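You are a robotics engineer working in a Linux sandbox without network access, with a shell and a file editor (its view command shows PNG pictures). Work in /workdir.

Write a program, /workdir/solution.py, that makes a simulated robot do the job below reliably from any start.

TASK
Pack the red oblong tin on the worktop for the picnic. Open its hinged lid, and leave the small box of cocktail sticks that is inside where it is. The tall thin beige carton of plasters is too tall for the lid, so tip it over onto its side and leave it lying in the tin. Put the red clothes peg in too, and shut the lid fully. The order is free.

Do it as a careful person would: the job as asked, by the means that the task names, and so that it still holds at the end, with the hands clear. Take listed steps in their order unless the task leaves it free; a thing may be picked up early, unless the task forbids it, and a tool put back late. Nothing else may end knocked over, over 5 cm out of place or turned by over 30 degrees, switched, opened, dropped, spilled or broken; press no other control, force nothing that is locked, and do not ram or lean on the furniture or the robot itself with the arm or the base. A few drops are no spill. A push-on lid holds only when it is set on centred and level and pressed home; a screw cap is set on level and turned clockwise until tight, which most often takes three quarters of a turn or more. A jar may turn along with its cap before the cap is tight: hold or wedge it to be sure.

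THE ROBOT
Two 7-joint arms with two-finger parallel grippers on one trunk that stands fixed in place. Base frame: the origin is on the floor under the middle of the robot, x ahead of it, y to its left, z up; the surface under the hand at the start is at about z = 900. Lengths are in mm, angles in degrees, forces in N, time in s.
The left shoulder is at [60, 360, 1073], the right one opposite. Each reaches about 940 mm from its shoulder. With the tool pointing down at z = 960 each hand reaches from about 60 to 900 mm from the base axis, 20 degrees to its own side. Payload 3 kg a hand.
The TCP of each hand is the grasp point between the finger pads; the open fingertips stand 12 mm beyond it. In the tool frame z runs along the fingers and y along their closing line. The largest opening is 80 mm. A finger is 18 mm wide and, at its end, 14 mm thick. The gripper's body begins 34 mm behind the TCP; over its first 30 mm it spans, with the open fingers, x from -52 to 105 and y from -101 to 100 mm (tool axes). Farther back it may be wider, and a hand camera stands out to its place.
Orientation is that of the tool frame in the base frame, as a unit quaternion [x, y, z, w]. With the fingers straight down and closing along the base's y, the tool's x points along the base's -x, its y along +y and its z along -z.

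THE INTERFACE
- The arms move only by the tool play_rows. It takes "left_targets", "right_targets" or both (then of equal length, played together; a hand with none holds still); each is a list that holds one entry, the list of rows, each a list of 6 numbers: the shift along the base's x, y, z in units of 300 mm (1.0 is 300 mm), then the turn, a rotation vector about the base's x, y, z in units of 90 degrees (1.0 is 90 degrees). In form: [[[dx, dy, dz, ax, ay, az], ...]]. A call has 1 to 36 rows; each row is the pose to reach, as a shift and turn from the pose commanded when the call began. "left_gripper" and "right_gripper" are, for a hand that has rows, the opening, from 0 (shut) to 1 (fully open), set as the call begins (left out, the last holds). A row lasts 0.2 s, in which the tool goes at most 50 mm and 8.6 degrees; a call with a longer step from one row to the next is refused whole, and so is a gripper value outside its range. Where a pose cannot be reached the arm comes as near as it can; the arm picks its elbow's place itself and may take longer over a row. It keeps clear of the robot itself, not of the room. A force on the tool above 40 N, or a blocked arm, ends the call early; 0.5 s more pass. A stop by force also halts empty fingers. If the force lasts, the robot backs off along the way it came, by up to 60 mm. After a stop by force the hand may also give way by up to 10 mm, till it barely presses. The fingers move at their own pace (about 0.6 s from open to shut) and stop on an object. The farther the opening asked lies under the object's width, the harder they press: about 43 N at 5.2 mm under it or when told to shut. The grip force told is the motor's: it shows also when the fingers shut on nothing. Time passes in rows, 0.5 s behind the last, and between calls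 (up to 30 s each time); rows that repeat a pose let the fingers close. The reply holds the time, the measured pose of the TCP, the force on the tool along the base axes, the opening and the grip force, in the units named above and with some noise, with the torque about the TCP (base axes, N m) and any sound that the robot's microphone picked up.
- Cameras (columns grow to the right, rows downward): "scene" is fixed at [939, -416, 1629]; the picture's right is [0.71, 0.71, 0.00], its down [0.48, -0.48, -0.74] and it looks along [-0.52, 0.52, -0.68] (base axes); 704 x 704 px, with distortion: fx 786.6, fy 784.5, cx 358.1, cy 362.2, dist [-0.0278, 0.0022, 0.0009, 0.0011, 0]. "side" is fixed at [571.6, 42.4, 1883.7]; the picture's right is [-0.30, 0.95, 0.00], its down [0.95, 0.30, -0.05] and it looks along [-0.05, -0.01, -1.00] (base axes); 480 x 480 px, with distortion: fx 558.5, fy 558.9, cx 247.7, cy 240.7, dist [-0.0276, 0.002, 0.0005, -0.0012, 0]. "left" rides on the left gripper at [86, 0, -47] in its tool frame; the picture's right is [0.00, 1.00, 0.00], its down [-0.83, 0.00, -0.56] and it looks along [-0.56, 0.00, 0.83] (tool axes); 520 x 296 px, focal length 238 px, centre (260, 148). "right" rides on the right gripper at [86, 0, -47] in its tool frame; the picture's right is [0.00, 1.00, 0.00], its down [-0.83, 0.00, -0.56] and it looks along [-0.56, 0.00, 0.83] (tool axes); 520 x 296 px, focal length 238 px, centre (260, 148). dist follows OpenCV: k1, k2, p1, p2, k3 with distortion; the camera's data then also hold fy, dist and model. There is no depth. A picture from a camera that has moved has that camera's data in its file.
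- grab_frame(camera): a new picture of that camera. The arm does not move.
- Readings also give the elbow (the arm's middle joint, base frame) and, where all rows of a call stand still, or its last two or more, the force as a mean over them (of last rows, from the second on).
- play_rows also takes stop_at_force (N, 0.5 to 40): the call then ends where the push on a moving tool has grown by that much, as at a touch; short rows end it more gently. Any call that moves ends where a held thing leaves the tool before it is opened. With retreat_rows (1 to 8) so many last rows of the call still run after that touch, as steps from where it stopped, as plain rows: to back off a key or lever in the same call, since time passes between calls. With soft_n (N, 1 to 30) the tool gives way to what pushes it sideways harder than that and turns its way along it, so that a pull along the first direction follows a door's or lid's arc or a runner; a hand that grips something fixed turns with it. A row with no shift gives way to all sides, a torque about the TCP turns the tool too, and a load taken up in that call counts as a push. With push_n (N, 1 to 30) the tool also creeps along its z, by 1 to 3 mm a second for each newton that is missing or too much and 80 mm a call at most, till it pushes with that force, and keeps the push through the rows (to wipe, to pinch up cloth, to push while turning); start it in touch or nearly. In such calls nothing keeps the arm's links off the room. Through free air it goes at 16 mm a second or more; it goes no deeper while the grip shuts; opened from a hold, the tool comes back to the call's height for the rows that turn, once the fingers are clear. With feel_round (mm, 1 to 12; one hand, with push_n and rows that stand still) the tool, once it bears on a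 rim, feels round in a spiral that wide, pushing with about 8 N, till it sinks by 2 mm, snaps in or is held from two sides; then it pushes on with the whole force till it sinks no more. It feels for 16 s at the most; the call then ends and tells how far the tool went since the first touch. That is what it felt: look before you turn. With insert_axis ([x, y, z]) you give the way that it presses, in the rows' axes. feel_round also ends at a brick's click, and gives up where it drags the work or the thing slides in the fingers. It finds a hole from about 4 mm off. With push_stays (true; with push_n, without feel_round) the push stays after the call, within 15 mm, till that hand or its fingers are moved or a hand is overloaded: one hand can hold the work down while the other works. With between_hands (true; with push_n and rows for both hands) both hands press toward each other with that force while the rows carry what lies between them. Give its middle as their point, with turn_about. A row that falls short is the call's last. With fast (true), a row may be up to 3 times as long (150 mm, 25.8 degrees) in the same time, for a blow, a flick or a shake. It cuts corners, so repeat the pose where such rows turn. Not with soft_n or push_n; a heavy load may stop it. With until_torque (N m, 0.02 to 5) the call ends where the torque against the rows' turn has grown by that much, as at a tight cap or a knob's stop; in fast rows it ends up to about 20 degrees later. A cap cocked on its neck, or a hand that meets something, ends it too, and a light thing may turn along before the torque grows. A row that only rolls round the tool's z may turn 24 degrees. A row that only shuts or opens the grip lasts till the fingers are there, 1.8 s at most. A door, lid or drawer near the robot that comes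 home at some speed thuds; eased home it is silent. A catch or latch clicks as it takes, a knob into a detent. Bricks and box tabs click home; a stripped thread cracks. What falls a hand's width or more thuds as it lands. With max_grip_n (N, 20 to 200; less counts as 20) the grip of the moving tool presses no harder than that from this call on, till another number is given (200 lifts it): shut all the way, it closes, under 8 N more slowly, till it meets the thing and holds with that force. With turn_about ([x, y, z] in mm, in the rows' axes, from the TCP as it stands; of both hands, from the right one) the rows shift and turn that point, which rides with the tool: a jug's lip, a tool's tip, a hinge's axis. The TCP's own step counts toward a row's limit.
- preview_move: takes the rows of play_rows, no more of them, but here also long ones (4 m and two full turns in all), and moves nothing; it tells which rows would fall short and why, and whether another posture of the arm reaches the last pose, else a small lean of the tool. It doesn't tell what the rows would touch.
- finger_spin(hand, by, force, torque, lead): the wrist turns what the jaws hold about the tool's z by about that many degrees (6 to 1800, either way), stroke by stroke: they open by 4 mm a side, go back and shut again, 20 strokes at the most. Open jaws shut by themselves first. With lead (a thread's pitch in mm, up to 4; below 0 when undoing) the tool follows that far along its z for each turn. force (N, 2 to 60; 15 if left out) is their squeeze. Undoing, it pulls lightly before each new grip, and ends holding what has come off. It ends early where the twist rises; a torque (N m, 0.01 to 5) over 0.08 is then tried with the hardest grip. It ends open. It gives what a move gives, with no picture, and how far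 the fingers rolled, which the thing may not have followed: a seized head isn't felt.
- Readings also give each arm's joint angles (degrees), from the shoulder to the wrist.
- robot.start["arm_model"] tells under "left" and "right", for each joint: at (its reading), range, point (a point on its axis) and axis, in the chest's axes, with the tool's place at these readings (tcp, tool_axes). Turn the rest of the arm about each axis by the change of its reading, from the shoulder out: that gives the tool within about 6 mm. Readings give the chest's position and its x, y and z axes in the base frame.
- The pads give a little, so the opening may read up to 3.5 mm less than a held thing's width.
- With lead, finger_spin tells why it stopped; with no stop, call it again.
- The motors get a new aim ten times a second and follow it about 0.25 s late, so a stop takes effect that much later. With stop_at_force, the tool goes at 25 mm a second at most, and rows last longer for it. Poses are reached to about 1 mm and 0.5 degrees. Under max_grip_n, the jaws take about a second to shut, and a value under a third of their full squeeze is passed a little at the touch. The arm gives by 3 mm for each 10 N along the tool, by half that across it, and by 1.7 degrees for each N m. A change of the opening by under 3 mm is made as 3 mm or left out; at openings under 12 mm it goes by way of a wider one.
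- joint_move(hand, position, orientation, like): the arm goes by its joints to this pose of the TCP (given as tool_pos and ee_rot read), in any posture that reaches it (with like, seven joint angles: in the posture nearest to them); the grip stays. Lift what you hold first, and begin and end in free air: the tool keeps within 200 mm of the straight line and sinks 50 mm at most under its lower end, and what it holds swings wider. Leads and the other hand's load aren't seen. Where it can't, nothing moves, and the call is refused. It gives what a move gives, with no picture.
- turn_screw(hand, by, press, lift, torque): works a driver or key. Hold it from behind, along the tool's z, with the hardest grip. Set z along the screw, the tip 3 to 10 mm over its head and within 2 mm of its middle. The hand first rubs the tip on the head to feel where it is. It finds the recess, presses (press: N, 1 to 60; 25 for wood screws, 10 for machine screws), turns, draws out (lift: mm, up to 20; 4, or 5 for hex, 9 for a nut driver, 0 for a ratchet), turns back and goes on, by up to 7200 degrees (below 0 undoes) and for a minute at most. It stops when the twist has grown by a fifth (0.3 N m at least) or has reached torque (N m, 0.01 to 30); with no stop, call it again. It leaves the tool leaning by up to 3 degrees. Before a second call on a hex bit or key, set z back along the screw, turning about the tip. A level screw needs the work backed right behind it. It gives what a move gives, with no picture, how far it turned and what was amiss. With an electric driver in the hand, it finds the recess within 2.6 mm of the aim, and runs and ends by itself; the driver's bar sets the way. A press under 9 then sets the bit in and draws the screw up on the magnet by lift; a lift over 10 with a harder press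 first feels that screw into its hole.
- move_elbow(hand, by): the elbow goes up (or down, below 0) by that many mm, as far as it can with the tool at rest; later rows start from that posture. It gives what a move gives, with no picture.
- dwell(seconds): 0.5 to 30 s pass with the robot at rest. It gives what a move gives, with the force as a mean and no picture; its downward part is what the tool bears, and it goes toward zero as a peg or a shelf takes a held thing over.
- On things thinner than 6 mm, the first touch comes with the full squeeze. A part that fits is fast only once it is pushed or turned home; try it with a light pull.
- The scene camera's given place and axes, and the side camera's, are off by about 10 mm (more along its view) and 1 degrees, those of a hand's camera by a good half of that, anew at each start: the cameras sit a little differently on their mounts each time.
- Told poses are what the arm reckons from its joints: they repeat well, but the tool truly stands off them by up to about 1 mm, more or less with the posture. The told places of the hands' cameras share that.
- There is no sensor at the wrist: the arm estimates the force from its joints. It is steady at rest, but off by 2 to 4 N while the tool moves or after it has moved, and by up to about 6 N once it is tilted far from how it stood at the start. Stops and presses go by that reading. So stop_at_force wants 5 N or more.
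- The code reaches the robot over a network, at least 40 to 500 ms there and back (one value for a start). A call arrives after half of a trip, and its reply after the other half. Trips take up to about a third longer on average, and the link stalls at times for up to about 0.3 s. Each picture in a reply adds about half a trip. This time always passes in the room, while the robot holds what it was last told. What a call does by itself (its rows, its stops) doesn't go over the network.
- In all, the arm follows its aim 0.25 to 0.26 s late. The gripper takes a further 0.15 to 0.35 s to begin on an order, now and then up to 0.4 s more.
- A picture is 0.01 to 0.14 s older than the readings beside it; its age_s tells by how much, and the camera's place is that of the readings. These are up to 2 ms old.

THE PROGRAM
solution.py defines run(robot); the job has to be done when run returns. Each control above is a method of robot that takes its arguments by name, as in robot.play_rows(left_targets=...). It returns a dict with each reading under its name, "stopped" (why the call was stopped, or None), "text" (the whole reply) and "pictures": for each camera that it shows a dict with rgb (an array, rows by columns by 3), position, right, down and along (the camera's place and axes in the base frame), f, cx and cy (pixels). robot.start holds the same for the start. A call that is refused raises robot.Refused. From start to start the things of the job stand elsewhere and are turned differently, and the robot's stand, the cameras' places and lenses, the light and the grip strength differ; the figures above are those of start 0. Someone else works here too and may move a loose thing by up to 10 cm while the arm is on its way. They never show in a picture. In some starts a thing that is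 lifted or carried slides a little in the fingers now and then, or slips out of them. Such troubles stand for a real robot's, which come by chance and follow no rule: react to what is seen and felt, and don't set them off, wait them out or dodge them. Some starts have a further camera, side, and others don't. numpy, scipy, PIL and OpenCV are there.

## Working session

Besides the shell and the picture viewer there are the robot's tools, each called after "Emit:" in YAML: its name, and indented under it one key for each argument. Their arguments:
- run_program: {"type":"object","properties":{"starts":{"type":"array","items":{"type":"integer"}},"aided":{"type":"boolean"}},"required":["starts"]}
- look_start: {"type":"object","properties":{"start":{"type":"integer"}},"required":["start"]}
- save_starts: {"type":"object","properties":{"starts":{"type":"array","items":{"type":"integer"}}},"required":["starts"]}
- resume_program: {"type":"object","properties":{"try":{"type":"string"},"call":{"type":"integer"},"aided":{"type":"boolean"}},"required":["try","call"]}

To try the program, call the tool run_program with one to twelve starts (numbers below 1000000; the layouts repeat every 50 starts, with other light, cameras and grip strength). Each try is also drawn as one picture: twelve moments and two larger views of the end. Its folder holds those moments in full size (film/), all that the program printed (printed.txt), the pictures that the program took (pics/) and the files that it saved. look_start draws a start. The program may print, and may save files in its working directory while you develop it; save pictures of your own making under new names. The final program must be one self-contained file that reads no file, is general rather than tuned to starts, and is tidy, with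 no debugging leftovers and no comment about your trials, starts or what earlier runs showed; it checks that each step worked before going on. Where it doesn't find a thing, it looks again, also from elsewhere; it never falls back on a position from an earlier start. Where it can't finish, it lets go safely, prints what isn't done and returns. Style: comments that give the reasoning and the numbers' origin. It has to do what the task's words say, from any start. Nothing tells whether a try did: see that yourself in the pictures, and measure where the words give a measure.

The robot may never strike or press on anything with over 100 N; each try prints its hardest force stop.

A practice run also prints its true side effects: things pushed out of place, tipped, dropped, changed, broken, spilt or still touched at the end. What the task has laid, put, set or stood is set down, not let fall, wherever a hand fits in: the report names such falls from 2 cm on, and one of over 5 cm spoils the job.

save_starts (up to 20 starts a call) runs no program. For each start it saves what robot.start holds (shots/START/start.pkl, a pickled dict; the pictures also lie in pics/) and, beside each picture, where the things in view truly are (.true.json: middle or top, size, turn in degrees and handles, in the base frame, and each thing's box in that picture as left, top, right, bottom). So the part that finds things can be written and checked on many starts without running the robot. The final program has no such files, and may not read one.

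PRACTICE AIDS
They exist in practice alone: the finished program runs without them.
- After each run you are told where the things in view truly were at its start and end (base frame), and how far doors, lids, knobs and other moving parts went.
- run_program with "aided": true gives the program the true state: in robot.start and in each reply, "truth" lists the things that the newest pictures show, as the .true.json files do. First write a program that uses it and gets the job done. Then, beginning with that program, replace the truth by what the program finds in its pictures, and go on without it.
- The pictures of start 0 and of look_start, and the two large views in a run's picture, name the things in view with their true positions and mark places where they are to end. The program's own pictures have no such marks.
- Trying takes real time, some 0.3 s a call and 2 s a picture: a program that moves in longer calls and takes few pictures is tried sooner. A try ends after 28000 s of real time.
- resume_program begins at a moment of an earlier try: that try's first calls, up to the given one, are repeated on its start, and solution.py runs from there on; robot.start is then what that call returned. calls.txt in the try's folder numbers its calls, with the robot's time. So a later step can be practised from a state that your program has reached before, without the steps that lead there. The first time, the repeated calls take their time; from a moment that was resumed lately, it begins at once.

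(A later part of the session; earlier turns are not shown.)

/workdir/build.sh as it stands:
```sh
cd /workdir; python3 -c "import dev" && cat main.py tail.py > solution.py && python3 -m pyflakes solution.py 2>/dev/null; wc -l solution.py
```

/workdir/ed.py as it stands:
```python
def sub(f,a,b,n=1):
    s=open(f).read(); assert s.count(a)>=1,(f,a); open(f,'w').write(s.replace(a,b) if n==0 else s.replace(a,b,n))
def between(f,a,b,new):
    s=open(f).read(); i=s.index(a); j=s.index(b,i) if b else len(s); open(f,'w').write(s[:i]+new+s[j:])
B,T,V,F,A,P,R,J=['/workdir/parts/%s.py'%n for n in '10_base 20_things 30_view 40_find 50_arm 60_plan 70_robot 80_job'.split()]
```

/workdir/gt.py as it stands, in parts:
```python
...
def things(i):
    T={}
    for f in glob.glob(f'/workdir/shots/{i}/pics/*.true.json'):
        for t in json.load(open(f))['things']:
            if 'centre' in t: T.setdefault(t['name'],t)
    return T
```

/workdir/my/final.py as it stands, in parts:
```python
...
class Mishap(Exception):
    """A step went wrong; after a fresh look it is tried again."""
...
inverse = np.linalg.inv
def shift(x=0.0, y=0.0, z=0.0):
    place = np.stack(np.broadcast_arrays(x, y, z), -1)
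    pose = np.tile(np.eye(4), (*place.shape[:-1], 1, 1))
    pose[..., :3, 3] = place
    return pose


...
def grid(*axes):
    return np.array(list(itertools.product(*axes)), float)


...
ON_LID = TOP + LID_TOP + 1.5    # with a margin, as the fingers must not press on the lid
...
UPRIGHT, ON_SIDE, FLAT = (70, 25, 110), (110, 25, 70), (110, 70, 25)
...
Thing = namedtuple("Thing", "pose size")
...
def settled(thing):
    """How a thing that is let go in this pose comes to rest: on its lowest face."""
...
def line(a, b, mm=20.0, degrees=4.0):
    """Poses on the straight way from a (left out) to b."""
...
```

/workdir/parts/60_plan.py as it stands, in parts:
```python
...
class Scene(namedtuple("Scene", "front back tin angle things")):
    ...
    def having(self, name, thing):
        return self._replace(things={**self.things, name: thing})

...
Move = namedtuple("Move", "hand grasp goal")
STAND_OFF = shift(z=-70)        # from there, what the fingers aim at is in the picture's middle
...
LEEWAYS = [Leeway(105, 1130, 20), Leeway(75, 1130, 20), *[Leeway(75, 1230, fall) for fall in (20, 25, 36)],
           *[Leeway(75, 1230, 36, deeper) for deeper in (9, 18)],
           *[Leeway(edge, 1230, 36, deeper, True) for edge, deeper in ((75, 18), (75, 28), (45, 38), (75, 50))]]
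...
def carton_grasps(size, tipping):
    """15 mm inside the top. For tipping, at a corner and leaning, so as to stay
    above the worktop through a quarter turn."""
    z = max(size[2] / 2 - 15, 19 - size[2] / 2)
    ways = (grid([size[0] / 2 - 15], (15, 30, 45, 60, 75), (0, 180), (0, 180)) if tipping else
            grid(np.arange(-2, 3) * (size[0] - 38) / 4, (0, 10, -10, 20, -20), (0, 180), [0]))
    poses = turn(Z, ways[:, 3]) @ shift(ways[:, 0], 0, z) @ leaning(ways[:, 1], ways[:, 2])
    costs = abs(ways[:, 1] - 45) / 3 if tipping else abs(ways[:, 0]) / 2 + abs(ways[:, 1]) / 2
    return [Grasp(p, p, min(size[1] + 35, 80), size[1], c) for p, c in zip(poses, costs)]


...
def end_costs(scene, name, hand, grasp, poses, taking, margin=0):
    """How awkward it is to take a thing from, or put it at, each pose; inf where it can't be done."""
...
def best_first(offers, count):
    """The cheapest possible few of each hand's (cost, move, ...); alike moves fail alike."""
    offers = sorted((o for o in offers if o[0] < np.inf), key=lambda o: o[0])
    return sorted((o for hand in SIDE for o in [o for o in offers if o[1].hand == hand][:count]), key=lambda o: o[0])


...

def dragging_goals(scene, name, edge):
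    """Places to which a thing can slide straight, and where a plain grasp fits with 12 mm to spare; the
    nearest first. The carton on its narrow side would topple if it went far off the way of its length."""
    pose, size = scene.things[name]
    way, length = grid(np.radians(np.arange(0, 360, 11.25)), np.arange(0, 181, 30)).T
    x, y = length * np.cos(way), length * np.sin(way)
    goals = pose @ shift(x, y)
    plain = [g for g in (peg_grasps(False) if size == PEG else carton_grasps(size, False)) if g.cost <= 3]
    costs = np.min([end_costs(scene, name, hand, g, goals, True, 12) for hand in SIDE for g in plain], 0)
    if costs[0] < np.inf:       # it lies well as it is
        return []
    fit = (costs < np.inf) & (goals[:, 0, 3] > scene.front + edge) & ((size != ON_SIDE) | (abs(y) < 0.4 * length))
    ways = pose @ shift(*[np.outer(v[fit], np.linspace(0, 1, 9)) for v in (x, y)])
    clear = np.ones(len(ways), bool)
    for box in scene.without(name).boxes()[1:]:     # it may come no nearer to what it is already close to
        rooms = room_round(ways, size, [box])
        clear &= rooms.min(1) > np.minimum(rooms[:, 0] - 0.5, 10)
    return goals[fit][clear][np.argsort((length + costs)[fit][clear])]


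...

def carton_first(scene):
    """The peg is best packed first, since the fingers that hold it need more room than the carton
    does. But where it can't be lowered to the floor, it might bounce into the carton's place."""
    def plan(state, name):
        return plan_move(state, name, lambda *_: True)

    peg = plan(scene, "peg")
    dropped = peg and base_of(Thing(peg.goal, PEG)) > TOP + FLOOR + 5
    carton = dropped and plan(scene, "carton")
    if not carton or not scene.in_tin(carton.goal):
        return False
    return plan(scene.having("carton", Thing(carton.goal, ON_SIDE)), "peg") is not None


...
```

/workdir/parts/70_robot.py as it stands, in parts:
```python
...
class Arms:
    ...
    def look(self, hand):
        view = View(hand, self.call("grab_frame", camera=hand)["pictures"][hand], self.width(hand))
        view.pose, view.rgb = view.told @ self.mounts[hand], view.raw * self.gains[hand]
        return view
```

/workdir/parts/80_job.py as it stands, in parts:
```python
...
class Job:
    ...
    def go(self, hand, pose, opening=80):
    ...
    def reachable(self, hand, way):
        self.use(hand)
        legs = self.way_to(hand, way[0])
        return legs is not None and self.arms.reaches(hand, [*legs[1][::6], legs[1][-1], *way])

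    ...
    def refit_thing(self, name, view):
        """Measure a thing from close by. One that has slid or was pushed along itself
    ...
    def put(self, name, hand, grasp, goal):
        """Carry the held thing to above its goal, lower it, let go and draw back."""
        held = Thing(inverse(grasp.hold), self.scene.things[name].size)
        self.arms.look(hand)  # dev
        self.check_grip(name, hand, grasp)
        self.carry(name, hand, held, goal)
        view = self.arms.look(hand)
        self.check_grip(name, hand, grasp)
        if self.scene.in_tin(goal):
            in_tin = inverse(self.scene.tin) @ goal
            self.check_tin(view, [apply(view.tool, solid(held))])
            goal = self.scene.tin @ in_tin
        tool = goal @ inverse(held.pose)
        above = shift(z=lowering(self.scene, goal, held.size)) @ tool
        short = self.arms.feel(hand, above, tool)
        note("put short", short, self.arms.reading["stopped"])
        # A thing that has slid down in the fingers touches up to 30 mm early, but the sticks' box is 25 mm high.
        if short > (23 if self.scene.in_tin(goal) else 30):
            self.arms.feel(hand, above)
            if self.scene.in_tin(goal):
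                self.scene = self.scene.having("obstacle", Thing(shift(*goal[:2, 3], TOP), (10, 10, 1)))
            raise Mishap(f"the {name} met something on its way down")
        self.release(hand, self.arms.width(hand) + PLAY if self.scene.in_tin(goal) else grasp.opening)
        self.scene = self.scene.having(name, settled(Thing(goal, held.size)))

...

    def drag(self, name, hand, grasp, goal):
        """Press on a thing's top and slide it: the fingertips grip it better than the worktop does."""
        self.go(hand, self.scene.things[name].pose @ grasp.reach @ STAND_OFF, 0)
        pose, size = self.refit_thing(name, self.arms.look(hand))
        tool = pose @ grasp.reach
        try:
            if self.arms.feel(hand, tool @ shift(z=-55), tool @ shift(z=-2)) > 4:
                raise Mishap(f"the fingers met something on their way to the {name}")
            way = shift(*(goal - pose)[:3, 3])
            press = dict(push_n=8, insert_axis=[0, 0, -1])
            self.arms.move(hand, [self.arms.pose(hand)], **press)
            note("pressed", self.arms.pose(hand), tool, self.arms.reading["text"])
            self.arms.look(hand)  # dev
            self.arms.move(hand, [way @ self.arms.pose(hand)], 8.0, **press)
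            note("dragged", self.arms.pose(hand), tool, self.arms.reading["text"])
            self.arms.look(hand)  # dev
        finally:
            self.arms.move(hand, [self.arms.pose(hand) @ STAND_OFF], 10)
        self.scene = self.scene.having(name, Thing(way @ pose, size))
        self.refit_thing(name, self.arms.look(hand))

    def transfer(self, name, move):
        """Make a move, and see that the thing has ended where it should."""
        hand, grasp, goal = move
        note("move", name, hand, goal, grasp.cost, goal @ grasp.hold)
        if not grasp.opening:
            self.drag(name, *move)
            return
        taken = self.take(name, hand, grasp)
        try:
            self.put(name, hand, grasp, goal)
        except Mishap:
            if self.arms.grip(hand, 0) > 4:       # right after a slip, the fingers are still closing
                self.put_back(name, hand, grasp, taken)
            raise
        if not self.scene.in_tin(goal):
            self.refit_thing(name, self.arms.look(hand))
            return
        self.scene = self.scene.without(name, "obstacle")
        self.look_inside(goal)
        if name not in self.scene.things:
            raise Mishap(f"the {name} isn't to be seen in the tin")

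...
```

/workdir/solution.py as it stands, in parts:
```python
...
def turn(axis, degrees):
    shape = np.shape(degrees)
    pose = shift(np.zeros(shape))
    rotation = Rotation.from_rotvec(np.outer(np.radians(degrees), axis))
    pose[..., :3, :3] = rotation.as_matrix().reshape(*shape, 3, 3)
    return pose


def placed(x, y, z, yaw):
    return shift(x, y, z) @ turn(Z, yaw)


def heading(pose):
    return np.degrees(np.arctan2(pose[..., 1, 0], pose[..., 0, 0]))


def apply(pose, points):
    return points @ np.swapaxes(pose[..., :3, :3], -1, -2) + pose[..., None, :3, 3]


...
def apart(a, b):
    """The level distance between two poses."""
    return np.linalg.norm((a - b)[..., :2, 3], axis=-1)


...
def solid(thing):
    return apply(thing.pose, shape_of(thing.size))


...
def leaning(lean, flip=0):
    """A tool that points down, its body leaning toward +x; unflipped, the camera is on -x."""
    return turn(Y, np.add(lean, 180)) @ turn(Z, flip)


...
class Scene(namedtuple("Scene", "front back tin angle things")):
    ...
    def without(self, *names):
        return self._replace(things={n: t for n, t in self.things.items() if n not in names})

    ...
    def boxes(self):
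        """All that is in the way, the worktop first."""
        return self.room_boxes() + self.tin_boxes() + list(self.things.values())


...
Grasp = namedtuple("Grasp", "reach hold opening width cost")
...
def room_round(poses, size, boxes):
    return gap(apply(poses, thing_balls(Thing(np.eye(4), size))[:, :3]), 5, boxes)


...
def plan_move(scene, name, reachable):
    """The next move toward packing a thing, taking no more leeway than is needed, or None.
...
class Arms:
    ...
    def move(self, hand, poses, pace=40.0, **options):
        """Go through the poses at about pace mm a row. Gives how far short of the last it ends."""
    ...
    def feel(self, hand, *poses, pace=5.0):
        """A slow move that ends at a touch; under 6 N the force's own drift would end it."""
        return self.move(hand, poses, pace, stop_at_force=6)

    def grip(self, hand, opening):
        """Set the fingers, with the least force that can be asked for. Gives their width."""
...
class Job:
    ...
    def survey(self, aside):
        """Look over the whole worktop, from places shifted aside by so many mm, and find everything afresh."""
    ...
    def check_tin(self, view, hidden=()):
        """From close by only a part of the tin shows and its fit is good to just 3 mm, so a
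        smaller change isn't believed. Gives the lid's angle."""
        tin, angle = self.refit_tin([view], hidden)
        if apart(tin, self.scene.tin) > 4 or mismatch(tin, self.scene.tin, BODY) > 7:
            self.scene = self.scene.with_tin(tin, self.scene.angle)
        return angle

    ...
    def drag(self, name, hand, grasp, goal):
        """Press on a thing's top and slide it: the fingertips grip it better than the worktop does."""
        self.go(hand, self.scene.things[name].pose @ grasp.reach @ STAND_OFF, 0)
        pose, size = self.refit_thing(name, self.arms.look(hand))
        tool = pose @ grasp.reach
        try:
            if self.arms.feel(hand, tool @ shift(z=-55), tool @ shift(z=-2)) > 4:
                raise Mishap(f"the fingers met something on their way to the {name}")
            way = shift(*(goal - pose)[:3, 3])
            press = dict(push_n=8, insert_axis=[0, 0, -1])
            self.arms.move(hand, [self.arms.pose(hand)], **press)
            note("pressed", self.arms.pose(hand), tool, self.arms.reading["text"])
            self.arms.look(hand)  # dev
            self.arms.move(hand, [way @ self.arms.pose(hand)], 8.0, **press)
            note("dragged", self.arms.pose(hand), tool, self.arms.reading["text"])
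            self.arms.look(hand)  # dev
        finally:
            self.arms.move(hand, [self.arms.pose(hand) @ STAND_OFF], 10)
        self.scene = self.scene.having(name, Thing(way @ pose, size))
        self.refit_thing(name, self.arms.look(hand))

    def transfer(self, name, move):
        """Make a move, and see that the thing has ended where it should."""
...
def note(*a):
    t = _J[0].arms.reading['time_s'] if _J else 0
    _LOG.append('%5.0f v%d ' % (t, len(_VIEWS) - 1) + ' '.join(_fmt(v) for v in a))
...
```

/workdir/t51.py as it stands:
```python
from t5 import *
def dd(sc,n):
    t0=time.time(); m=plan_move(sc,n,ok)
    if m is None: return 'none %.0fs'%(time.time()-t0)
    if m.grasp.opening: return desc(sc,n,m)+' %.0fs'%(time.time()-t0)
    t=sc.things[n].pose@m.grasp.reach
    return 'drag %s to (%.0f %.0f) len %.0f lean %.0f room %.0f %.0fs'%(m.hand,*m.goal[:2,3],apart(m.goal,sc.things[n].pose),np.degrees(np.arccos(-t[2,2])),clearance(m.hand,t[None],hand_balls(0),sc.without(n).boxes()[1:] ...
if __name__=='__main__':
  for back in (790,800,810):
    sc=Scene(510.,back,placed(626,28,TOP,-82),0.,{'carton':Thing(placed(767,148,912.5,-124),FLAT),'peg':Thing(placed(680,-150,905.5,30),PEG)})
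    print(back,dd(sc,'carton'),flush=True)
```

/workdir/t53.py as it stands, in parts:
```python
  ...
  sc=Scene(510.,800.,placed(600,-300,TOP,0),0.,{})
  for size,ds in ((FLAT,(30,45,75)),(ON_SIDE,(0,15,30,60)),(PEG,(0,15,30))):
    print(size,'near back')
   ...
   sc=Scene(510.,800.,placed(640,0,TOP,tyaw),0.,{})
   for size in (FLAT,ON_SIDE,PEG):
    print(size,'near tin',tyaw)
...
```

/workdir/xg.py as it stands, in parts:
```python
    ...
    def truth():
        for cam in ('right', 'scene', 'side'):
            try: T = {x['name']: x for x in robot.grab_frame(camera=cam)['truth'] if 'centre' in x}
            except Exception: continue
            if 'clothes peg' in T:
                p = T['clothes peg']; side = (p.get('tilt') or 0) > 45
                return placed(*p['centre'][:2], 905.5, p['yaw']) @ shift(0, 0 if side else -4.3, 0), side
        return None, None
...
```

```bash
cd /workdir; cat > e61.py <<'E'
from ed import *
sub(P,'''nearest first. The carton on its narrow side would topple if it went far off the way of its length."""''',
'''nearest first. Last come those for which a carton on its narrow side goes sideways and falls flat."""''')
sub(P,'''    fit = (costs < np.inf) & (goals[:, 0, 3] > scene.front + edge) & ((size != ON_SIDE) | (abs(y) < 0.4 * length))
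''','''    costs += length + 200 * (size == ON_SIDE) * (abs(y) > 0.4 * length)
    fit = (costs < np.inf) & (goals[:, 0, 3] > scene.front + edge)
''')
sub(P,'np.argsort((length + costs)[fit][clear])','np.argsort(costs[fit][clear])')
sub(J,'''        tool = goal @ inverse(held.pose)
        above =''','''        elif name == "peg":
            goal = shift(z=1.5) @ goal      # fingertips that opened in touch with the worktop would jolt
        tool = goal @ inverse(held.pose)
        above =''')
sub(J,'''        self.scene = self.scene.having(name, settled(Thing(goal, held.size)))''','''        self.scene = self.scene.having(name, settled(Thing(goal, held.size)))''')
E
python3 e61.py; grep -n "def put" -A26 parts/80_job.py | head -30
```

```text
227:    def put(self, name, hand, grasp, goal):
228-        """Carry the held thing to above its goal, lower it, let go and draw back."""
229-        held = Thing(inverse(grasp.hold), self.scene.things[name].size)
230-        self.arms.look(hand)  # dev
231-        self.check_grip(name, hand, grasp)
232-        self.carry(name, hand, held, goal)
233-        view = self.arms.look(hand)
234-        self.check_grip(name, hand, grasp)
235-        if self.scene.in_tin(goal):
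236-            in_tin = inverse(self.scene.tin) @ goal
237-            self.check_tin(view, [apply(view.tool, solid(held))])
238-            goal = self.scene.tin @ in_tin
239-        elif name == "peg":
240-            goal = shift(z=1.5) @ goal      # fingertips that opened in touch with the worktop would jolt
241-        tool = goal @ inverse(held.pose)
242-        above = shift(z=lowering(self.scene, goal, held.size)) @ tool
243-        short = self.arms.feel(hand, above, tool)
244-        note("put short", short, self.arms.reading["stopped"])
245-        # A thing that has slid down in the fingers touches up to 30 mm early, but the sticks' box is 25 mm high.
246-        if short > (23 if self.scene.in_tin(goal) else 30):
247-            self.arms.feel(hand, above)
248-            if self.scene.in_tin(goal):
249-                self.scene = self.scene.having("obstacle", Thing(shift(*goal[:2, 3], TOP), (10, 10, 1)))
250-            raise Mishap(f"the {name} met something on its way down")
251-        self.release(hand, self.arms.width(hand) + PLAY if self.scene.in_tin(goal) else grasp.opening)
252-        self.scene = self.scene.having(name, settled(Thing(goal, held.size)))
253-
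254:    def put_back(self, name, hand, grasp, taken):
255-        """Set a held thing down where it was taken or, failing that, on what is below it."""
256-        try:
```

```bash
cd /workdir; cat > e62.py <<'E'
from ed import *
sub(J,'''        if self.scene.in_tin(goal):
            in_tin = inverse(self.scene.tin) @ goal
            self.check_tin(view, [apply(view.tool, solid(held))])
            goal = self.scene.tin @ in_tin
        elif name == "peg":
            goal = shift(z=1.5) @ goal      # fingertips that opened in touch with the worktop would jolt
        tool = goal @ inverse(held.pose)
''','''        if self.scene.in_tin(goal):
            in_tin = inverse(self.scene.tin) @ goal
            self.check_tin(view, [apply(view.tool, solid(held))])
            goal = self.scene.tin @ in_tin
        tool = goal @ inverse(held.pose)
        if name == "peg" and not self.scene.in_tin(goal):
            tool = shift(z=1.5) @ tool      # fingertips that open in touch with the worktop jolt the arm
''')
sub(J,'''            note("pressed", self.arms.pose(hand), tool, self.arms.reading["text"])
''','''            note("pressed", self.arms.pose(hand), tool, self.arms.reading[f"{hand}_contact_force"])
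''')
sub(J,'''            note("dragged", self.arms.pose(hand), tool, self.arms.reading["text"])
''','''            note("dragged", self.arms.pose(hand), way @ tool, self.arms.reading[f"{hand}_contact_force"])
''')
E
python3 e62.py; cat > tail_drag.py <<'E'

def _forced(self, name, x, yaw_world, lean, dx, dy):
    pose, size = self.scene.things[name]
    press = shift(x, 0, size[2] / 2) @ turn(Z, yaw_world - heading(pose)) @ leaning(lean) @ shift(9 * np.sign(lean), 0, -12)
    goal = shift(dx, dy) @ pose
    hand = "left" if pose[1, 3] > 0 else "right"
    note("FORCED", name, x, (yaw_world - heading(pose)) % 180, lean, pose, goal)
    try:
        self.drag(name, hand, Grasp(press, press, 0, 0, 0), goal)
        note("RESULT", inverse(goal) @ self.scene.things[name].pose)
    except Mishap as m:
        note("MISHAP", m); self.survey(0)
def _work(self):
    self.survey(0)
    home = self.scene.things["peg"].pose[:2, 3].copy(); home[0] = self.scene.front + 140
    for k, (x, rel, lean) in enumerate([(0, 0, 0), (0, 90, -20), (0, 90, -40), (21, 90, -40), (-21, 90, -20), (0, 0, -40), (0, 45, -40), (0, 90, 0)]):
        pose = self.scene.things["peg"].pose
        yaw = (heading(pose) + rel + 90) % 180 - 90
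        d = home + np.array([(-40, -40), (40, -40), (-40, -100), (40, -100)][k % 4]) - pose[:2, 3]
        _forced(self, "peg", x, yaw, lean, *d)
    self.transfer("carton", plan_move(self.scene, "carton", self.reachable))
    for ang in (0, 22, 90):
        pose = self.scene.things["carton"].pose
        ds = [70 * (turn(Z, a) @ pose)[:2, 0] for a in (ang, -ang, 180 + ang, 180 - ang)]
        d = max(ds, key=lambda d: min(room_round((shift(*d) @ pose)[None], ON_SIDE, self.scene.without("carton").boxes()[1:])[0], pose[0, 3] + d[0] - self.scene.front - 55))
        _forced(self, "carton", 0, 0, 0, *d)
Job.work = _work
E
sh build.sh; cat tail_drag.py >> solution.py
```

```text
1639 solution.py
```

Emit:
run_program:
  starts: [12]
  aided: true

```text
start 12: the program ran to its end; ended at 605 s after 249 calls; force stops 3, the hardest at 40 N; side effects: none; picture: runs/033_start12/film.png
truly, at the start (base frame, mm): crackers tin lid middle [575.0, 58.0, 985.0], turned to -0.0 degrees (shut 0.0, open 105.0); fabric plasters box middle [677.0, 399.0, 955.0], turned -92.0 degrees; clothes peg middle [581.0, -122.0, 905.0], turned 142.0 degrees; crackers tin middle [576.0, 58.0, 940.0], turned -86.0 degrees; clothes peg jaw middle [587.0, -115.0, 905.0], turned to -0.0 degrees (shut 0.0, open 17.0)
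truly, at the end (base frame, mm): crackers tin lid middle [575.0, 58.0, 985.0], turned to -0.0 degrees (shut 0.0, open 105.0); fabric plasters box middle [642.0, 350.0, 912.0], turned 179.0 degrees; clothes peg middle [626.0, -171.0, 905.0], turned 142.0 degrees; crackers tin middle [576.0, 58.0, 940.0], turned -86.0 degrees
truly, parts that move: crackers tin lid turns from 0 (shut) to 105 (open) degrees: -0 at the start, -0 to -0 on the way, -0 at the end; clothes peg jaw turns from 0 (shut) to 17 (open) degrees: -0 at the start, -0 to -0 on the way, -0 at the end; linen top drawer slides from 0 (shut) to 380 (open) mm: 0 at the start, 0 to 0 on the way, 0 at the end; coffee mill drawer slides from 0 (shut) to 75 (open) mm: -0 at the start, -0 to -0 on the way, -0 at the end; egg boiler switch turns from 0 (shut) to 30 (open) degrees: -0 at the start, -0 to -0 on the way, -0 at the end; tub drawer slides from 0 (shut) to 380 (open) mm: 0 at the start, 0 to 0 on the way, 0 at the end; linen second drawer slides from 0 (shut) to 380 (open) mm: 0 at the start, 0 to 0 on the way, 0 at the end; egg boiler lid turns from 0 (shut) to 92 (open) degrees: -0 at the start, -0 to -0 on the way, -0 at the end
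```

```bash
cd /workdir; grep -v "shows" runs/033_start12/log.txt | cut -c1-200
```

```text
   37 v7 tin (575.3 57.9 900.0|-176.7 p-0.0) 0.00 0.60
   37 v7 carton (676.0 399.2 955.0|87.9 p-0.0)h110 0.64
   37 v7 peg (583.4 -117.8 905.5|142.1 p-0.0)h11 0.71
   37 v7 lettering [None 0.03]
   37 v7 FORCED peg 0 0.00 0 (583.4 -117.8 905.5|142.1 p-0.0) (616.0 -157.8 905.5|142.1 p-0.0)
   76 v8 peg (584.6 -118.5 905.5|142.1 p-0.0)h11 0.74 (584.8 -118.5 905.5|142.1 p-0.0)h11 0.74
   81 v8 pressed (584.6 -119.0 923.5|142.4 p0.3) (584.6 -118.5 923.0|142.1 p0.0) [-1.00 -1.50 1.50]
   81 v9 call 29 STOP {'stops so far': '1, the hardest at 40 N'}
   83 v9 dragged (593.7 -129.8 923.5|142.4 p0.1) (616.0 -157.8 923.0|142.1 p0.0) [-1.00 -0.70 1.90]
   85 v11 peg (601.1 -135.5 905.5|140.1 p-0.0)h11 0.44 (590.5 -126.3 905.5|142.5 p-0.0)h11 0.74
   85 v11 MISHAP the peg isn't where it was
  118 v19 tin (575.3 57.9 900.0|-176.7 p-0.0) 0.00 0.59
  118 v19 carton (676.5 398.8 955.0|87.1 p-0.0)h110 0.65
  118 v19 peg (589.4 -125.9 905.5|142.1 p-0.0)h11 0.70
  118 v19 lettering [None 0.03]
  118 v19 FORCED peg 0 90.00 -20 (589.4 -125.9 905.5|142.1 p-0.0) (696.0 -157.8 905.5|142.1 p-0.0)
  158 v20 peg (590.4 -125.7 905.5|142.5 p-0.0)h11 0.77 (590.4 -125.6 905.5|142.4 p-0.0)h11 0.77
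  163 v20 pressed (593.0 -123.5 925.0|-127.9 p19.8) (593.0 -122.2 925.4|-127.5 p20.0) [-2.50 -1.90 3.20]
  166 v21 dragged (699.0 -155.2 925.0|-128.0 p19.7) (698.6 -154.3 925.4|-127.5 p20.0) [-5.30 -0.40 8.30]
  169 v23 peg (688.5 -154.8 905.5|140.5 p-0.0)h11 0.74 (688.0 -154.5 905.5|140.4 p-0.0)h11 0.77
  169 v23 RESULT (7.8 2.2 0.0|-1.6 p-0.0)
  169 v23 FORCED peg 0 90.00 -40 (688.5 -154.8 905.5|140.5 p-0.0) (616.0 -217.8 905.5|140.5 p-0.0)
  173 v24 peg (688.2 -154.0 905.5|140.5 p-0.0)h11 0.78 (688.3 -154.1 905.5|140.5 p-0.0)h11 0.78
  178 v24 pressed (686.6 -155.7 925.5|-129.4 p40.1) (687.7 -154.6 926.0|-129.5 p40.0) [-2.20 -1.40 1.80]
  182 v25 dragged (615.5 -218.3 924.9|-129.1 p40.2) (615.5 -218.4 926.0|-129.5 p40.0) [0.00 1.10 8.50]
  184 v27 peg (622.0 -226.1 905.5|141.3 p-0.0)h11 0.79 (622.0 -226.1 905.5|141.3 p-0.0)h11 0.79
  184 v27 RESULT (-10.0 2.6 0.0|0.8 p-0.0)
  184 v27 FORCED peg 21 90.00 -40 (622.0 -226.1 905.5|141.3 p-0.0) (696.0 -217.8 905.5|141.3 p-0.0)
  188 v28 peg (621.8 -226.4 905.5|140.9 p-0.0)h11 0.79 (621.6 -226.6 905.5|141.0 p-0.0)h11 0.79
  193 v28 pressed (604.2 -214.7 925.3|-129.3 p39.9) (604.9 -213.8 926.0|-129.1 p40.0) [-2.40 -2.60 0.90]
  193 v29 call 82 STOP {'stops so far': '2, the hardest at 40 N'}
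  195 v29 dragged (627.4 -212.1 924.4|-128.9 p39.9) (679.2 -205.1 926.0|-129.1 p40.0) [-3.20 -0.50 1.70]
  197 v31 peg (688.8 -220.5 905.5|148.5 p-0.0)h11 0.00 (646.7 -224.9 905.5|144.9 p-0.0)h11 0.79
  197 v31 MISHAP the peg isn't where it was
  236 v39 tin (575.3 57.6 900.0|-176.7 p-0.0) 0.00 0.60
  236 v39 carton (676.3 398.5 955.0|87.1 p-0.0)h110 0.65
  236 v39 peg (646.6 -226.0 905.5|144.9 p-0.0)h11 0.74
  236 v39 lettering [None 0.04]
  236 v39 FORCED peg -21 90.00 -20 (646.6 -226.0 905.5|144.9 p-0.0) (616.0 -157.8 905.5|144.9 p-0.0)
  284 v40 peg (646.9 -225.7 905.5|144.9 p-0.0)h11 0.75 (647.0 -225.8 905.5|144.8 p-0.0)h11 0.75
  288 v40 pressed (666.1 -234.7 925.4|-125.2 p20.0) (666.5 -234.2 925.4|-125.1 p20.0) [-1.00 -0.30 3.80]
  291 v41 dragged (636.2 -168.9 924.8|-125.2 p20.0) (635.7 -166.3 925.4|-125.1 p20.0) [-0.30 -4.60 8.50]
  294 v43 peg (618.0 -160.8 905.5|142.9 p-0.0)h11 0.76 (618.1 -161.3 905.5|142.8 p-0.0)h11 0.74
  294 v43 RESULT (-3.4 1.3 0.0|-2.0 p-0.0)
  294 v43 FORCED peg 0 0.00 -40 (618.0 -160.8 905.5|142.9 p-0.0) (696.0 -157.8 905.5|142.9 p-0.0)
  294 v43 MISHAP the right hand has no clear way
  333 v51 tin (575.0 57.9 900.0|-176.6 p-0.0) 0.00 0.60
  333 v51 carton (676.3 398.8 955.0|87.1 p-0.0)h110 0.63
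  333 v51 peg (617.7 -162.0 905.5|142.9 p-0.0)h11 0.71
  333 v51 lettering [None 0.03]
  333 v51 FORCED peg 0 45.00 -40 (617.7 -162.0 905.5|142.9 p-0.0) (616.0 -217.8 905.5|142.9 p-0.0)
  369 v51 MISHAP the right hand has no clear way
  405 v59 tin (575.0 57.9 900.0|-176.6 p-0.0) 0.00 0.60
  405 v59 carton (676.3 398.8 955.0|87.5 p-0.0)h110 0.65
  405 v59 peg (617.9 -162.0 905.5|142.9 p-0.0)h11 0.71
  405 v59 lettering [None 0.04]
  405 v59 FORCED peg 0 90.00 0 (617.9 -162.0 905.5|142.9 p-0.0) (696.0 -217.8 905.5|142.9 p-0.0)
  448 v60 peg (617.9 -161.0 905.5|142.9 p-0.0)h11 0.75 (617.9 -161.1 905.5|142.9 p-0.0)h11 0.75
  453 v60 pressed (618.1 -161.5 923.5|-127.1 p-0.1) (617.9 -161.0 923.0|-127.1 p0.0) [-0.90 -0.60 4.50]
  453 v61 call 172 STOP {'stops so far': '3, the hardest at 40 N'}
  455 v61 dragged (633.7 -172.5 923.2|-127.2 p-0.1) (696.0 -217.8 923.0|-127.1 p0.0) [-1.80 0.70 0.40]
  457 v63 peg (671.4 -195.8 905.5|142.1 p-0.0)h11 0.11 (644.8 -182.3 905.5|-47.5 p-0.0)h11 0.31
  457 v63 MISHAP the peg isn't where it was
  496 v71 tin (575.3 57.9 900.0|-176.6 p-0.0) 0.00 0.60
  496 v71 carton (676.0 398.8 955.0|87.1 p-0.0)h110 0.65
  496 v71 peg (628.9 -168.2 905.5|142.1 p-0.0)h11 0.71
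  496 v71 lettering [None 0.03]
  496 v71 move carton left (666.0 240.0 935.0|61.1 p90.0) 0.00 (666.0 280.0 955.0|90.0 p45.0)
  530 v72 carton (676.3 398.8 955.0|87.5 p-0.0)h110 0.66 (676.3 398.8 955.0|87.5 p-0.0)h110 0.66
  540 v73 width 24.30 25
  541 v74 width 24.30 25
  552 v75 width 24.30 25
  554 v75 put short 1.57 None
  560 v76 carton (664.2 237.8 935.0|88.7 p-0.0)h70 0.63 (705.7 259.3 935.0|109.4 p-0.0)h70 0.36
  560 v76 FORCED carton 0 91.31 0 (664.2 237.8 935.0|88.7 p-0.0) (665.8 307.7 935.0|88.7 p-0.0)
  567 v77 carton (665.5 238.8 935.0|90.3 p-0.0)h70 0.78 (665.5 238.8 935.0|90.3 p-0.0)h70 0.78
  571 v77 pressed (665.1 238.5 981.9|-178.4 p0.0) (665.5 238.8 982.0|-178.4 p0.0) [-0.70 1.30 1.40]
  574 v78 dragged (666.2 307.3 981.4|-178.4 p0.1) (665.8 307.7 982.0|-178.4 p0.0) [0.60 0.50 9.10]
  576 v80 carton (666.3 300.2 935.0|90.3 p-0.0)h70 0.74 (666.3 300.2 935.0|90.3 p-0.0)h70 0.74
  576 v80 RESULT (-7.5 -0.7 0.0|1.6 p-0.0)
  576 v80 FORCED carton 0 89.74 0 (666.3 300.2 935.0|90.3 p-0.0) (692.3 365.3 935.0|90.3 p-0.0)
  579 v81 carton (666.3 300.5 935.0|90.3 p-0.0)h70 0.72 (666.3 300.5 935.0|90.3 p-0.0)h70 0.72
  584 v81 pressed (666.4 300.3 981.8|-179.9 p0.0) (666.3 300.5 982.0|-180.0 p0.0) [0.10 1.50 1.70]
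  587 v82 dragged (692.6 363.7 981.2|-179.9 p0.2) (692.3 365.3 982.0|-180.0 p0.0) [0.90 -1.70 10.10]
  589 v84 carton (688.3 350.0 935.0|89.7 p-0.0)h70 0.72 (688.3 350.0 935.0|89.7 p-0.0)h70 0.72
  589 v84 RESULT (-15.2 4.0 0.0|-0.5 p-0.0)
  589 v84 FORCED carton 0 90.26 0 (688.3 350.0 935.0|89.7 p-0.0) (618.3 350.3 935.0|89.7 p-0.0)
  592 v85 carton (688.3 350.3 935.0|89.5 p-0.0)h70 0.72 (688.3 350.3 935.0|89.5 p-0.0)h70 0.72
  597 v85 pressed (689.1 350.8 981.7|179.5 p0.0) (688.3 350.3 982.0|179.7 p0.0) [-1.20 1.20 4.80]
  599 v86 dragged (618.6 350.5 971.0|179.5 p-0.1) (618.3 350.3 982.0|179.7 p0.0) [2.00 1.80 0.00]
  602 v88 carton (624.6 354.1 935.0|90.0 p-0.0)h70 0.44 (625.1 374.6 935.0|88.2 p-0.0)h70 0.40
  602 v88 RESULT (3.8 -6.2 0.0|0.3 p-0.0)
  605 v88 cpu 307.84
```

```bash
cd /workdir; cat > tail_drag2.py <<'E'

def _peg(self, truth):
    t = truth["things"] if isinstance(truth, dict) else truth
    p = next(x for x in t if x["name"] == "clothes peg" and "centre" in x)
    return placed(*p["centre"][:2], 905.5, p["yaw"]) @ shift(0, -4.3)
def _work(self):
    A = self.arms; hand = "right"
    pose = _peg(self, A.robot.start["truth"])
    home = np.array([660, -260.])
    A.grip(hand, 0)
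    k = 0
    for mode, push, pace, opening in [("push", 8, 8, 0), ("push", 4, 8, 0), ("push", 4, 3, 0), ("pos", 1.0, 5, 0), ("push", 8, 8, 4), ("push", 2, 5, 0)]:
        A.grip(hand, opening)
        for x, rel, lean in [(0, 0, 0), (21, 90, -40), (0, 90, 0), (0, 0, -20)]:
            yaw = (heading(pose) + rel + 90) % 180 - 90
            press = shift(x, 0, 5.5) @ turn(Z, yaw - heading(pose)) @ leaning(lean) @ shift(9 * np.sign(lean), 0, -12)
            d = home + np.array([(-35, -35), (35, -35), (35, 35), (-35, 35)][k % 4]) - pose[:2, 3]; k += 1
            tool = pose @ press
            A.move(hand, [shift(z=70) @ tool], 40)
            A.feel(hand, shift(z=25) @ tool, shift(z=2) @ tool)
            if mode == "push":
                o = dict(push_n=push, insert_axis=[0, 0, -1])
                A.move(hand, [A.pose(hand)], **o)
            else:
                o = {}
                A.feel(hand, shift(z=-push) @ tool, pace=1.0)
            p0 = A.pose(hand); f0 = A.reading[f"{hand}_contact_force"]
            A.move(hand, [shift(*d) @ p0], pace, **o)
            r = A.reading; p1 = A.pose(hand)
            A.move(hand, [shift(z=70) @ p1], 30)
            new = _peg(self, A.robot.grab_frame(camera=hand)["truth"])
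            note("T", mode, push, pace, opening, "|", x, rel, lean, "len", np.hypot(*d), "went", apart(p0, p1), "dz", p0[2, 3] - tool[2, 3], p1[2, 3] - tool[2, 3], f0, r[f"{hand}_contact_force"],
                 "lag", inverse(shift(*(p1 - p0)[:2, 3]) @ pose) @ new, (r["stopped"] or "")[:90])
            pose = new
Job.work = _work
E
sh build.sh; cat tail_drag2.py >> solution.py
```

```text
1639 solution.py
```

Emit:
run_program:
  starts: [12]
  aided: true

```text
start 12: the program ran to its end; ended at 327 s after 159 calls; force stops 2, the hardest at 40 N; side effects: none; picture: runs/034_start12/film.png
truly, at the start (base frame, mm): crackers tin lid middle [575.0, 58.0, 985.0], turned to -0.0 degrees (shut 0.0, open 105.0); fabric plasters box middle [677.0, 399.0, 955.0], turned -92.0 degrees; clothes peg middle [581.0, -122.0, 905.0], turned 142.0 degrees; crackers tin middle [576.0, 58.0, 940.0], turned -86.0 degrees; clothes peg jaw middle [587.0, -115.0, 905.0], turned to -0.0 degrees (shut 0.0, open 17.0)
truly, at the end (base frame, mm): crackers tin lid middle [575.0, 58.0, 985.0], turned to -0.0 degrees (shut 0.0, open 105.0); fabric plasters box middle [677.0, 399.0, 955.0], turned -92.0 degrees; clothes peg middle [647.0, -258.0, 905.0], turned 160.0 degrees; crackers tin middle [576.0, 58.0, 940.0], turned -86.0 degrees
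truly, parts that move: crackers tin lid turns from 0 (shut) to 105 (open) degrees: -0 at the start, -0 to -0 on the way, -0 at the end; clothes peg jaw turns from 0 (shut) to 17 (open) degrees: -0 at the start, -0 to 4 on the way, -0 at the end; linen top drawer slides from 0 (shut) to 380 (open) mm: 0 at the start, 0 to 0 on the way, 0 at the end; tub drawer slides from 0 (shut) to 380 (open) mm: 0 at the start, 0 to 0 on the way, 0 at the end; egg boiler switch turns from 0 (shut) to 30 (open) degrees: -0 at the start, -0 to -0 on the way, -0 at the end; egg boiler lid turns from 0 (shut) to 92 (open) degrees: -0 at the start, -0 to -0 on the way, -0 at the end
```

```bash
cd /workdir; grep " T " runs/034_start12/log.txt | cut -c1-260
```

```text
   18 v0 T push 8 8 0 | 0 0 0 len 181.17 went 34.45 dz 0.30 0.30 [-0.90 -0.80 1.80] [-2.30 -1.40 5.30] lag (8.2 -9.6 0.0|0.0 p-0.0) STOP
   33 v1 T push 8 8 0 | 21 90 -40 len 187.18 went 187.13 dz -0.78 -0.08 [-2.20 -3.10 2.10] [-3.40 0.70 7.30] lag (57.3 -0.2 0.0|-1.0 p-0.0) 
   43 v2 T push 8 8 0 | 0 90 0 len 57.03 went 57.89 dz 0.50 0.90 [-0.40 -1.40 4.20] [-1.20 0.20 9.30] lag (3.2 15.6 0.0|4.0 p-0.0) 
   55 v3 T push 8 8 0 | 0 0 -20 len 58.09 went 56.79 dz 0.45 0.25 [-0.40 -0.90 3.20] [2.70 -1.50 7.60] lag (-2.4 -1.9 0.0|0.0 p-0.0) 
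   66 v4 T push 4 8 0 | 0 0 0 len 70.66 went 70.94 dz 0.60 -6.30 [0.10 -0.10 1.70] [-0.50 0.00 0.70] lag (30.6 -51.6 0.0|0.0 p-0.0) 
   79 v5 T push 4 8 0 | 21 90 -40 len 88.53 went 88.74 dz 0.52 -0.18 [-2.90 -1.00 2.00] [-2.60 -1.00 1.50] lag (44.7 -0.7 0.0|0.0 p-0.0) 
   89 v6 T push 4 8 0 | 0 90 0 len 57.56 went 57.58 dz 0.60 -2.40 [-0.90 -0.70 -0.20] [-1.40 -1.20 0.60] lag (0.8 22.7 0.0|-1.0 p-0.0) 
  100 v7 T push 4 8 0 | 0 0 -20 len 58.23 went 58.22 dz 2.55 2.35 [-0.70 -0.10 3.10] [1.30 -0.50 3.60] lag (-0.1 1.4 0.0|0.0 p-0.0) 
  116 v8 T push 4 3 0 | 0 0 0 len 69.48 went 69.91 dz 3.50 3.50 [-0.10 -0.30 3.60] [-1.20 0.70 2.50] lag (0.4 -0.8 0.0|0.0 p-0.0) 
  132 v9 T push 4 3 0 | 21 90 -40 len 69.47 went 70.30 dz 5.32 -1.28 [-3.10 -1.60 4.10] [-2.60 -1.60 2.90] lag (52.6 47.5 0.0|3.0 p-0.0) 
  148 v10 T push 4 3 0 | 0 90 0 len 104.13 went 103.79 dz 3.90 3.90 [-0.60 -0.50 3.80] [-2.00 -2.20 4.20] lag (-0.2 -0.2 0.0|-0.0 p-0.0) 
  164 v11 T push 4 3 0 | 0 0 -20 len 70.34 went 70.21 dz 2.15 2.35 [-1.60 -1.50 3.40] [-0.50 -0.70 2.90] lag (0.7 0.4 0.0|-0.0 p-0.0) 
  178 v12 T pos 1.00 5 0 | 0 0 0 len 70.61 went 70.50 dz 3.50 3.40 [-0.50 -1.80 1.50] [0.10 -0.70 0.00] lag (37.0 -56.4 0.0|-0.0 p-0.0) 
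  193 v13 T pos 1.00 5 0 | 21 90 -40 len 97.79 went 96.83 dz 3.52 3.52 [-1.40 -0.60 5.40] [-4.90 0.90 4.90] lag (0.6 -0.5 0.0|1.0 p-0.0) 
  205 v14 T pos 1.00 5 0 | 0 90 0 len 68.36 went 68.10 dz 3.90 3.80 [0.00 -0.90 3.00] [0.00 -1.70 4.50] lag (0.3 0.3 0.0|-0.0 p-0.0) 
  218 v15 T pos 1.00 5 0 | 0 0 -20 len 69.28 went 69.71 dz 2.55 2.25 [-1.20 0.30 2.20] [0.60 -0.30 3.50] lag (0.1 0.4 0.0|-0.0 p-0.0) 
  231 v16 T push 8 8 4 | 0 0 0 len 70.65 went 69.62 dz 3.20 3.00 [-2.60 -0.80 5.50] [-0.40 1.60 7.20] lag (0.3 0.7 0.0|-1.0 p-0.0) 
  243 v17 T push 8 8 4 | 21 90 -40 len 69.66 went 69.12 dz 3.32 -4.48 [-2.60 -1.50 5.30] [-5.10 -2.50 5.30] lag (54.2 39.0 0.0|9.0 p-0.0) 
  253 v18 T push 8 8 4 | 0 90 0 len 100.05 went 61.46 dz 0.30 -10.30 [-1.10 1.20 3.00] [-1.80 0.20 0.90] lag (16.6 50.4 0.0|1.0 p-0.0) STOP
  265 v19 T push 8 8 4 | 0 0 -20 len 69.72 went 68.22 dz 2.05 2.05 [-0.80 -0.20 4.10] [-0.60 -3.60 7.50] lag (0.3 -0.4 0.0|-0.0 p-0.0) 
  278 v20 T push 2 5 0 | 0 0 0 len 68.96 went 69.40 dz 3.20 2.70 [-0.80 0.60 1.30] [-0.90 0.60 2.30] lag (4.3 -7.3 0.0|-0.0 p-0.0) 
  292 v21 T push 2 5 0 | 21 90 -40 len 71.76 went 71.21 dz 5.12 4.22 [-2.10 -1.70 4.50] [-2.30 -2.00 1.60] lag (53.5 19.8 0.0|2.0 p-0.0) 
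  304 v22 T push 2 5 0 | 0 90 0 len 88.25 went 87.98 dz 4.00 -0.80 [-0.60 -0.60 1.20] [-1.10 -1.20 0.50] lag (16.1 50.2 0.0|2.0 p-0.0) 
  316 v23 T push 2 5 0 | 0 0 -20 len 54.78 went 54.75 dz 1.95 0.05 [-1.30 -0.70 1.40] [-0.70 -2.00 0.80] lag (-31.6 19.7 0.0|-1.0 p-0.0) 
```

```bash
cd /workdir; cat > e63.py <<'E'
from ed import *
between(P,'def dragging_goals','def carton_first','''def dragging_goals(scene, edge):
    """Places to which the carton can slide straight, and where a plain grasp fits with 12 mm to spare. The
    nearest come first, and last those for which it goes sideways on its narrow side, as it then falls flat."""
    pose, size = scene.things["carton"]
    way, length = grid(np.radians(np.arange(0, 360, 11.25)), np.arange(0, 181, 30)).T
    x, y = length * np.cos(way), length * np.sin(way)
    goals = pose @ shift(x, y)
    costs = np.min([end_costs(scene, "carton", hand, grasp, goals, True, 12)
                    for hand in SIDE for grasp in carton_grasps(size, False) if not grasp.cost], 0)
    if costs[0] < np.inf:       # it lies well as it is
        return []
    costs += length + 200 * (size == ON_SIDE) * (abs(y) > 0.4 * length)
    fit = (costs < np.inf) & (goals[:, 0, 3] > scene.front + edge)
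    ways = pose @ shift(*[np.outer(v[fit], np.linspace(0, 1, 9)) for v in (x, y)])
    clear = np.ones(len(ways), bool)
    for box in scene.without("carton").boxes()[1:]:     # it may come no nearer to what it is already close to
        rooms = room_round(ways, size, [box])
        clear &= rooms.min(1) > np.minimum(rooms[:, 0] - 0.5, 10)
    return goals[fit][clear][np.argsort(costs[fit][clear])]


def plan_dragging(scene, name, leeway, reachable):
    """A move that slides a lying carton out of a corner in which no grasp fits, or None. The shut fingers
    press on its top, with their ends or, leaning, with their ends' edge. The peg would roll under them."""
    pose, size = scene.things[name]
    if size not in (FLAT, ON_SIDE) or pose[2, 3] > ON_LID:
        return None
    x, yaw, lean = grid((0, -33, 33), range(0, 360, 15), (0, 20, -20, 40, -40)).T
    presses = shift(x, 0, size[2] / 2) @ turn(Z, yaw) @ leaning(lean) @ shift(9 * np.sign(lean), 0, -12)
    tips = Grasp(np.eye(4), np.eye(4), 0, 0, 0)
    starts = {hand: abs(x) + abs(lean) + end_costs(scene, name, hand, tips, pose @ presses, True) for hand in SIDE}
    for goal in dragging_goals(scene, leeway.edge)[:30] if np.min([*starts.values()]) < np.inf else ():
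        offers = []
        for hand, costs in starts.items():
            for i in np.argsort(costs)[:8]:
                tools = np.array([pose, *line(pose, goal)]) @ presses[i]
                cost = costs[i] + end_costs(scene, name, hand, tips, tools, True).max()
                offers.append((cost, Move(hand, tips._replace(reach=presses[i], hold=presses[i]), goal), tools))
        for _, move, tools in best_first(offers, 1):
            if reachable(move.hand, [tools[0] @ STAND_OFF, *tools]):
                return move
    return None


def plan_move(scene, name, reachable):
    """The next move toward packing a thing, taking no more leeway than is needed, or None.
    Dragging comes before the grasps that go deepest into the back row's room."""
    lifting = plan_packing, plan_setting_out
    for leeways, planners in ((LEEWAYS[:-3], lifting), (LEEWAYS, [plan_dragging]),
                              (LEEWAYS[-3:], lifting), (LEEWAYS, [plan_shifting])):
        for leeway, planner in itertools.product(leeways, planners):
            move = planner(scene._replace(back=scene.back + leeway.deeper), name, leeway, reachable)
            if move:
                return move
    return None


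''')
sub(P,'''    return [Grasp(p, p, min(size[1] + 35, 80), size[1], c) for p, c in zip(poses, costs)]
''','''    grasps = [Grasp(p, p, min(size[1] + 35, 80), size[1], c) for p, c in zip(poses, costs)]
    if size == UPRIGHT and not tipping:     # close along a wall, the fingers have room only at its narrow sides
        grasps += [Grasp(p, p, 80, size[0], 30) for p in shift(z=z) @ leaning(0, (90, 270))]
    return grasps
''')
between(J,'    def drag(self','    def transfer(self','''    def drag(self, hand, grasp, goal):
        """Press on the carton's top and slide it; 8 N is twice the force reading's error.
        The fingertips grip it only a little better than the worktop does, so it has to be found again."""
        self.go(hand, self.scene.things["carton"].pose @ grasp.reach @ STAND_OFF, 0)
        pose = self.refit_thing("carton", self.arms.look(hand)).pose
        tool = pose @ grasp.reach
        try:
            if self.arms.feel(hand, tool @ shift(z=-55), tool @ shift(z=-2)) > 4:
                raise Mishap("the fingers met something on their way to the carton")
            for way in (np.eye(4), shift(*(goal - pose)[:3, 3])):       # the push first builds up at rest
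                self.arms.move(hand, [way @ self.arms.pose(hand)], 8.0, push_n=8, insert_axis=[0, 0, -1])
                note("dragged", self.arms.pose(hand), way @ tool, self.arms.reading[f"{hand}_contact_force"])
        finally:
            self.arms.feel(hand, self.arms.pose(hand) @ STAND_OFF)
        self.survey(0)

''')
sub(J,'''            self.drag(name, *move)
''','''            self.drag(*move)
''')
E
python3 e63.py; sh build.sh; sed -i 's/for size,ds in ((FLAT,(30,45,75)),(ON_SIDE,(0,15,30,60)),(PEG,(0,15,30)))/for size,ds in ((FLAT,(30,45,75)),(ON_SIDE,(0,15,30,60)))/; s/for size in (FLAT,ON_SIDE,PEG)/for size in (FLAT,ON_SIDE)/' t53.py; export OMP_NUM_THREADS=1; (python3 t53.py a > my/o1.txt 2>&1 & sleep 2; python3 t53.py b > my/o2.txt 2>&1; wait); cat my/o1.txt my/o2.txt; python3 t51.py
```

```text
1638 solution.py
(110, 70, 25) near back
  30           -          -          -          -   9/120/40          - 1s
  45      0/60/0          -    0/90/40   0/120/40   0/120/40    0/90/40 2s
  75      0/30/0     0/60/0     0/60/0     0/90/0    0/90/20     0/60/0 3s
(110, 25, 70) near back
   0           -          -          -          -   38/120/0          - 1s
  15           -          -          -    9/120/0   18/120/0          - 1s
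  30           -          -    0/150/0    0/180/0    9/120/0    0/150/0 2s
  60      0/30/0     0/90/0     0/90/0    0/150/0     0/90/0     0/90/0 3s
(110, 70, 25) near tin 0
   2     0/90/20    0/90/20    0/90/20    0/90/20 3s
  15     0/90/20     0/60/0     0/60/0    0/90/20 4s
  40      0/60/0     0/30/0     0/30/0     0/60/0 3s
(110, 25, 70) near tin 0
   2     0/120/0     0/90/0     0/90/0    0/120/0 3s
  15      0/90/0     0/90/0     0/90/0     0/90/0 4s
  40      0/60/0     0/90/0     0/60/0     0/60/0 3s
(110, 70, 25) near tin 90
   2    0/120/20    0/90/20    0/90/20   0/120/20 4s
  15     0/90/20    0/90/20    0/90/20    0/90/20 4s
  40      0/60/0     0/60/0     0/60/0     0/60/0 3s
(110, 25, 70) near tin 90
   2     0/120/0     0/90/0    0/120/0    0/120/0 3s
  15     0/120/0     0/90/0     0/90/0    0/120/0 3s
  40      0/90/0     0/90/0     0/60/0     0/90/0 3s
790 drag left to (699 315) len 180 lean 20 room -19 3s
800 drag left to (699 315) len 180 lean 20 room -18 2s
810 drag left to (699 315) len 180 lean 20 room -8 2s
```

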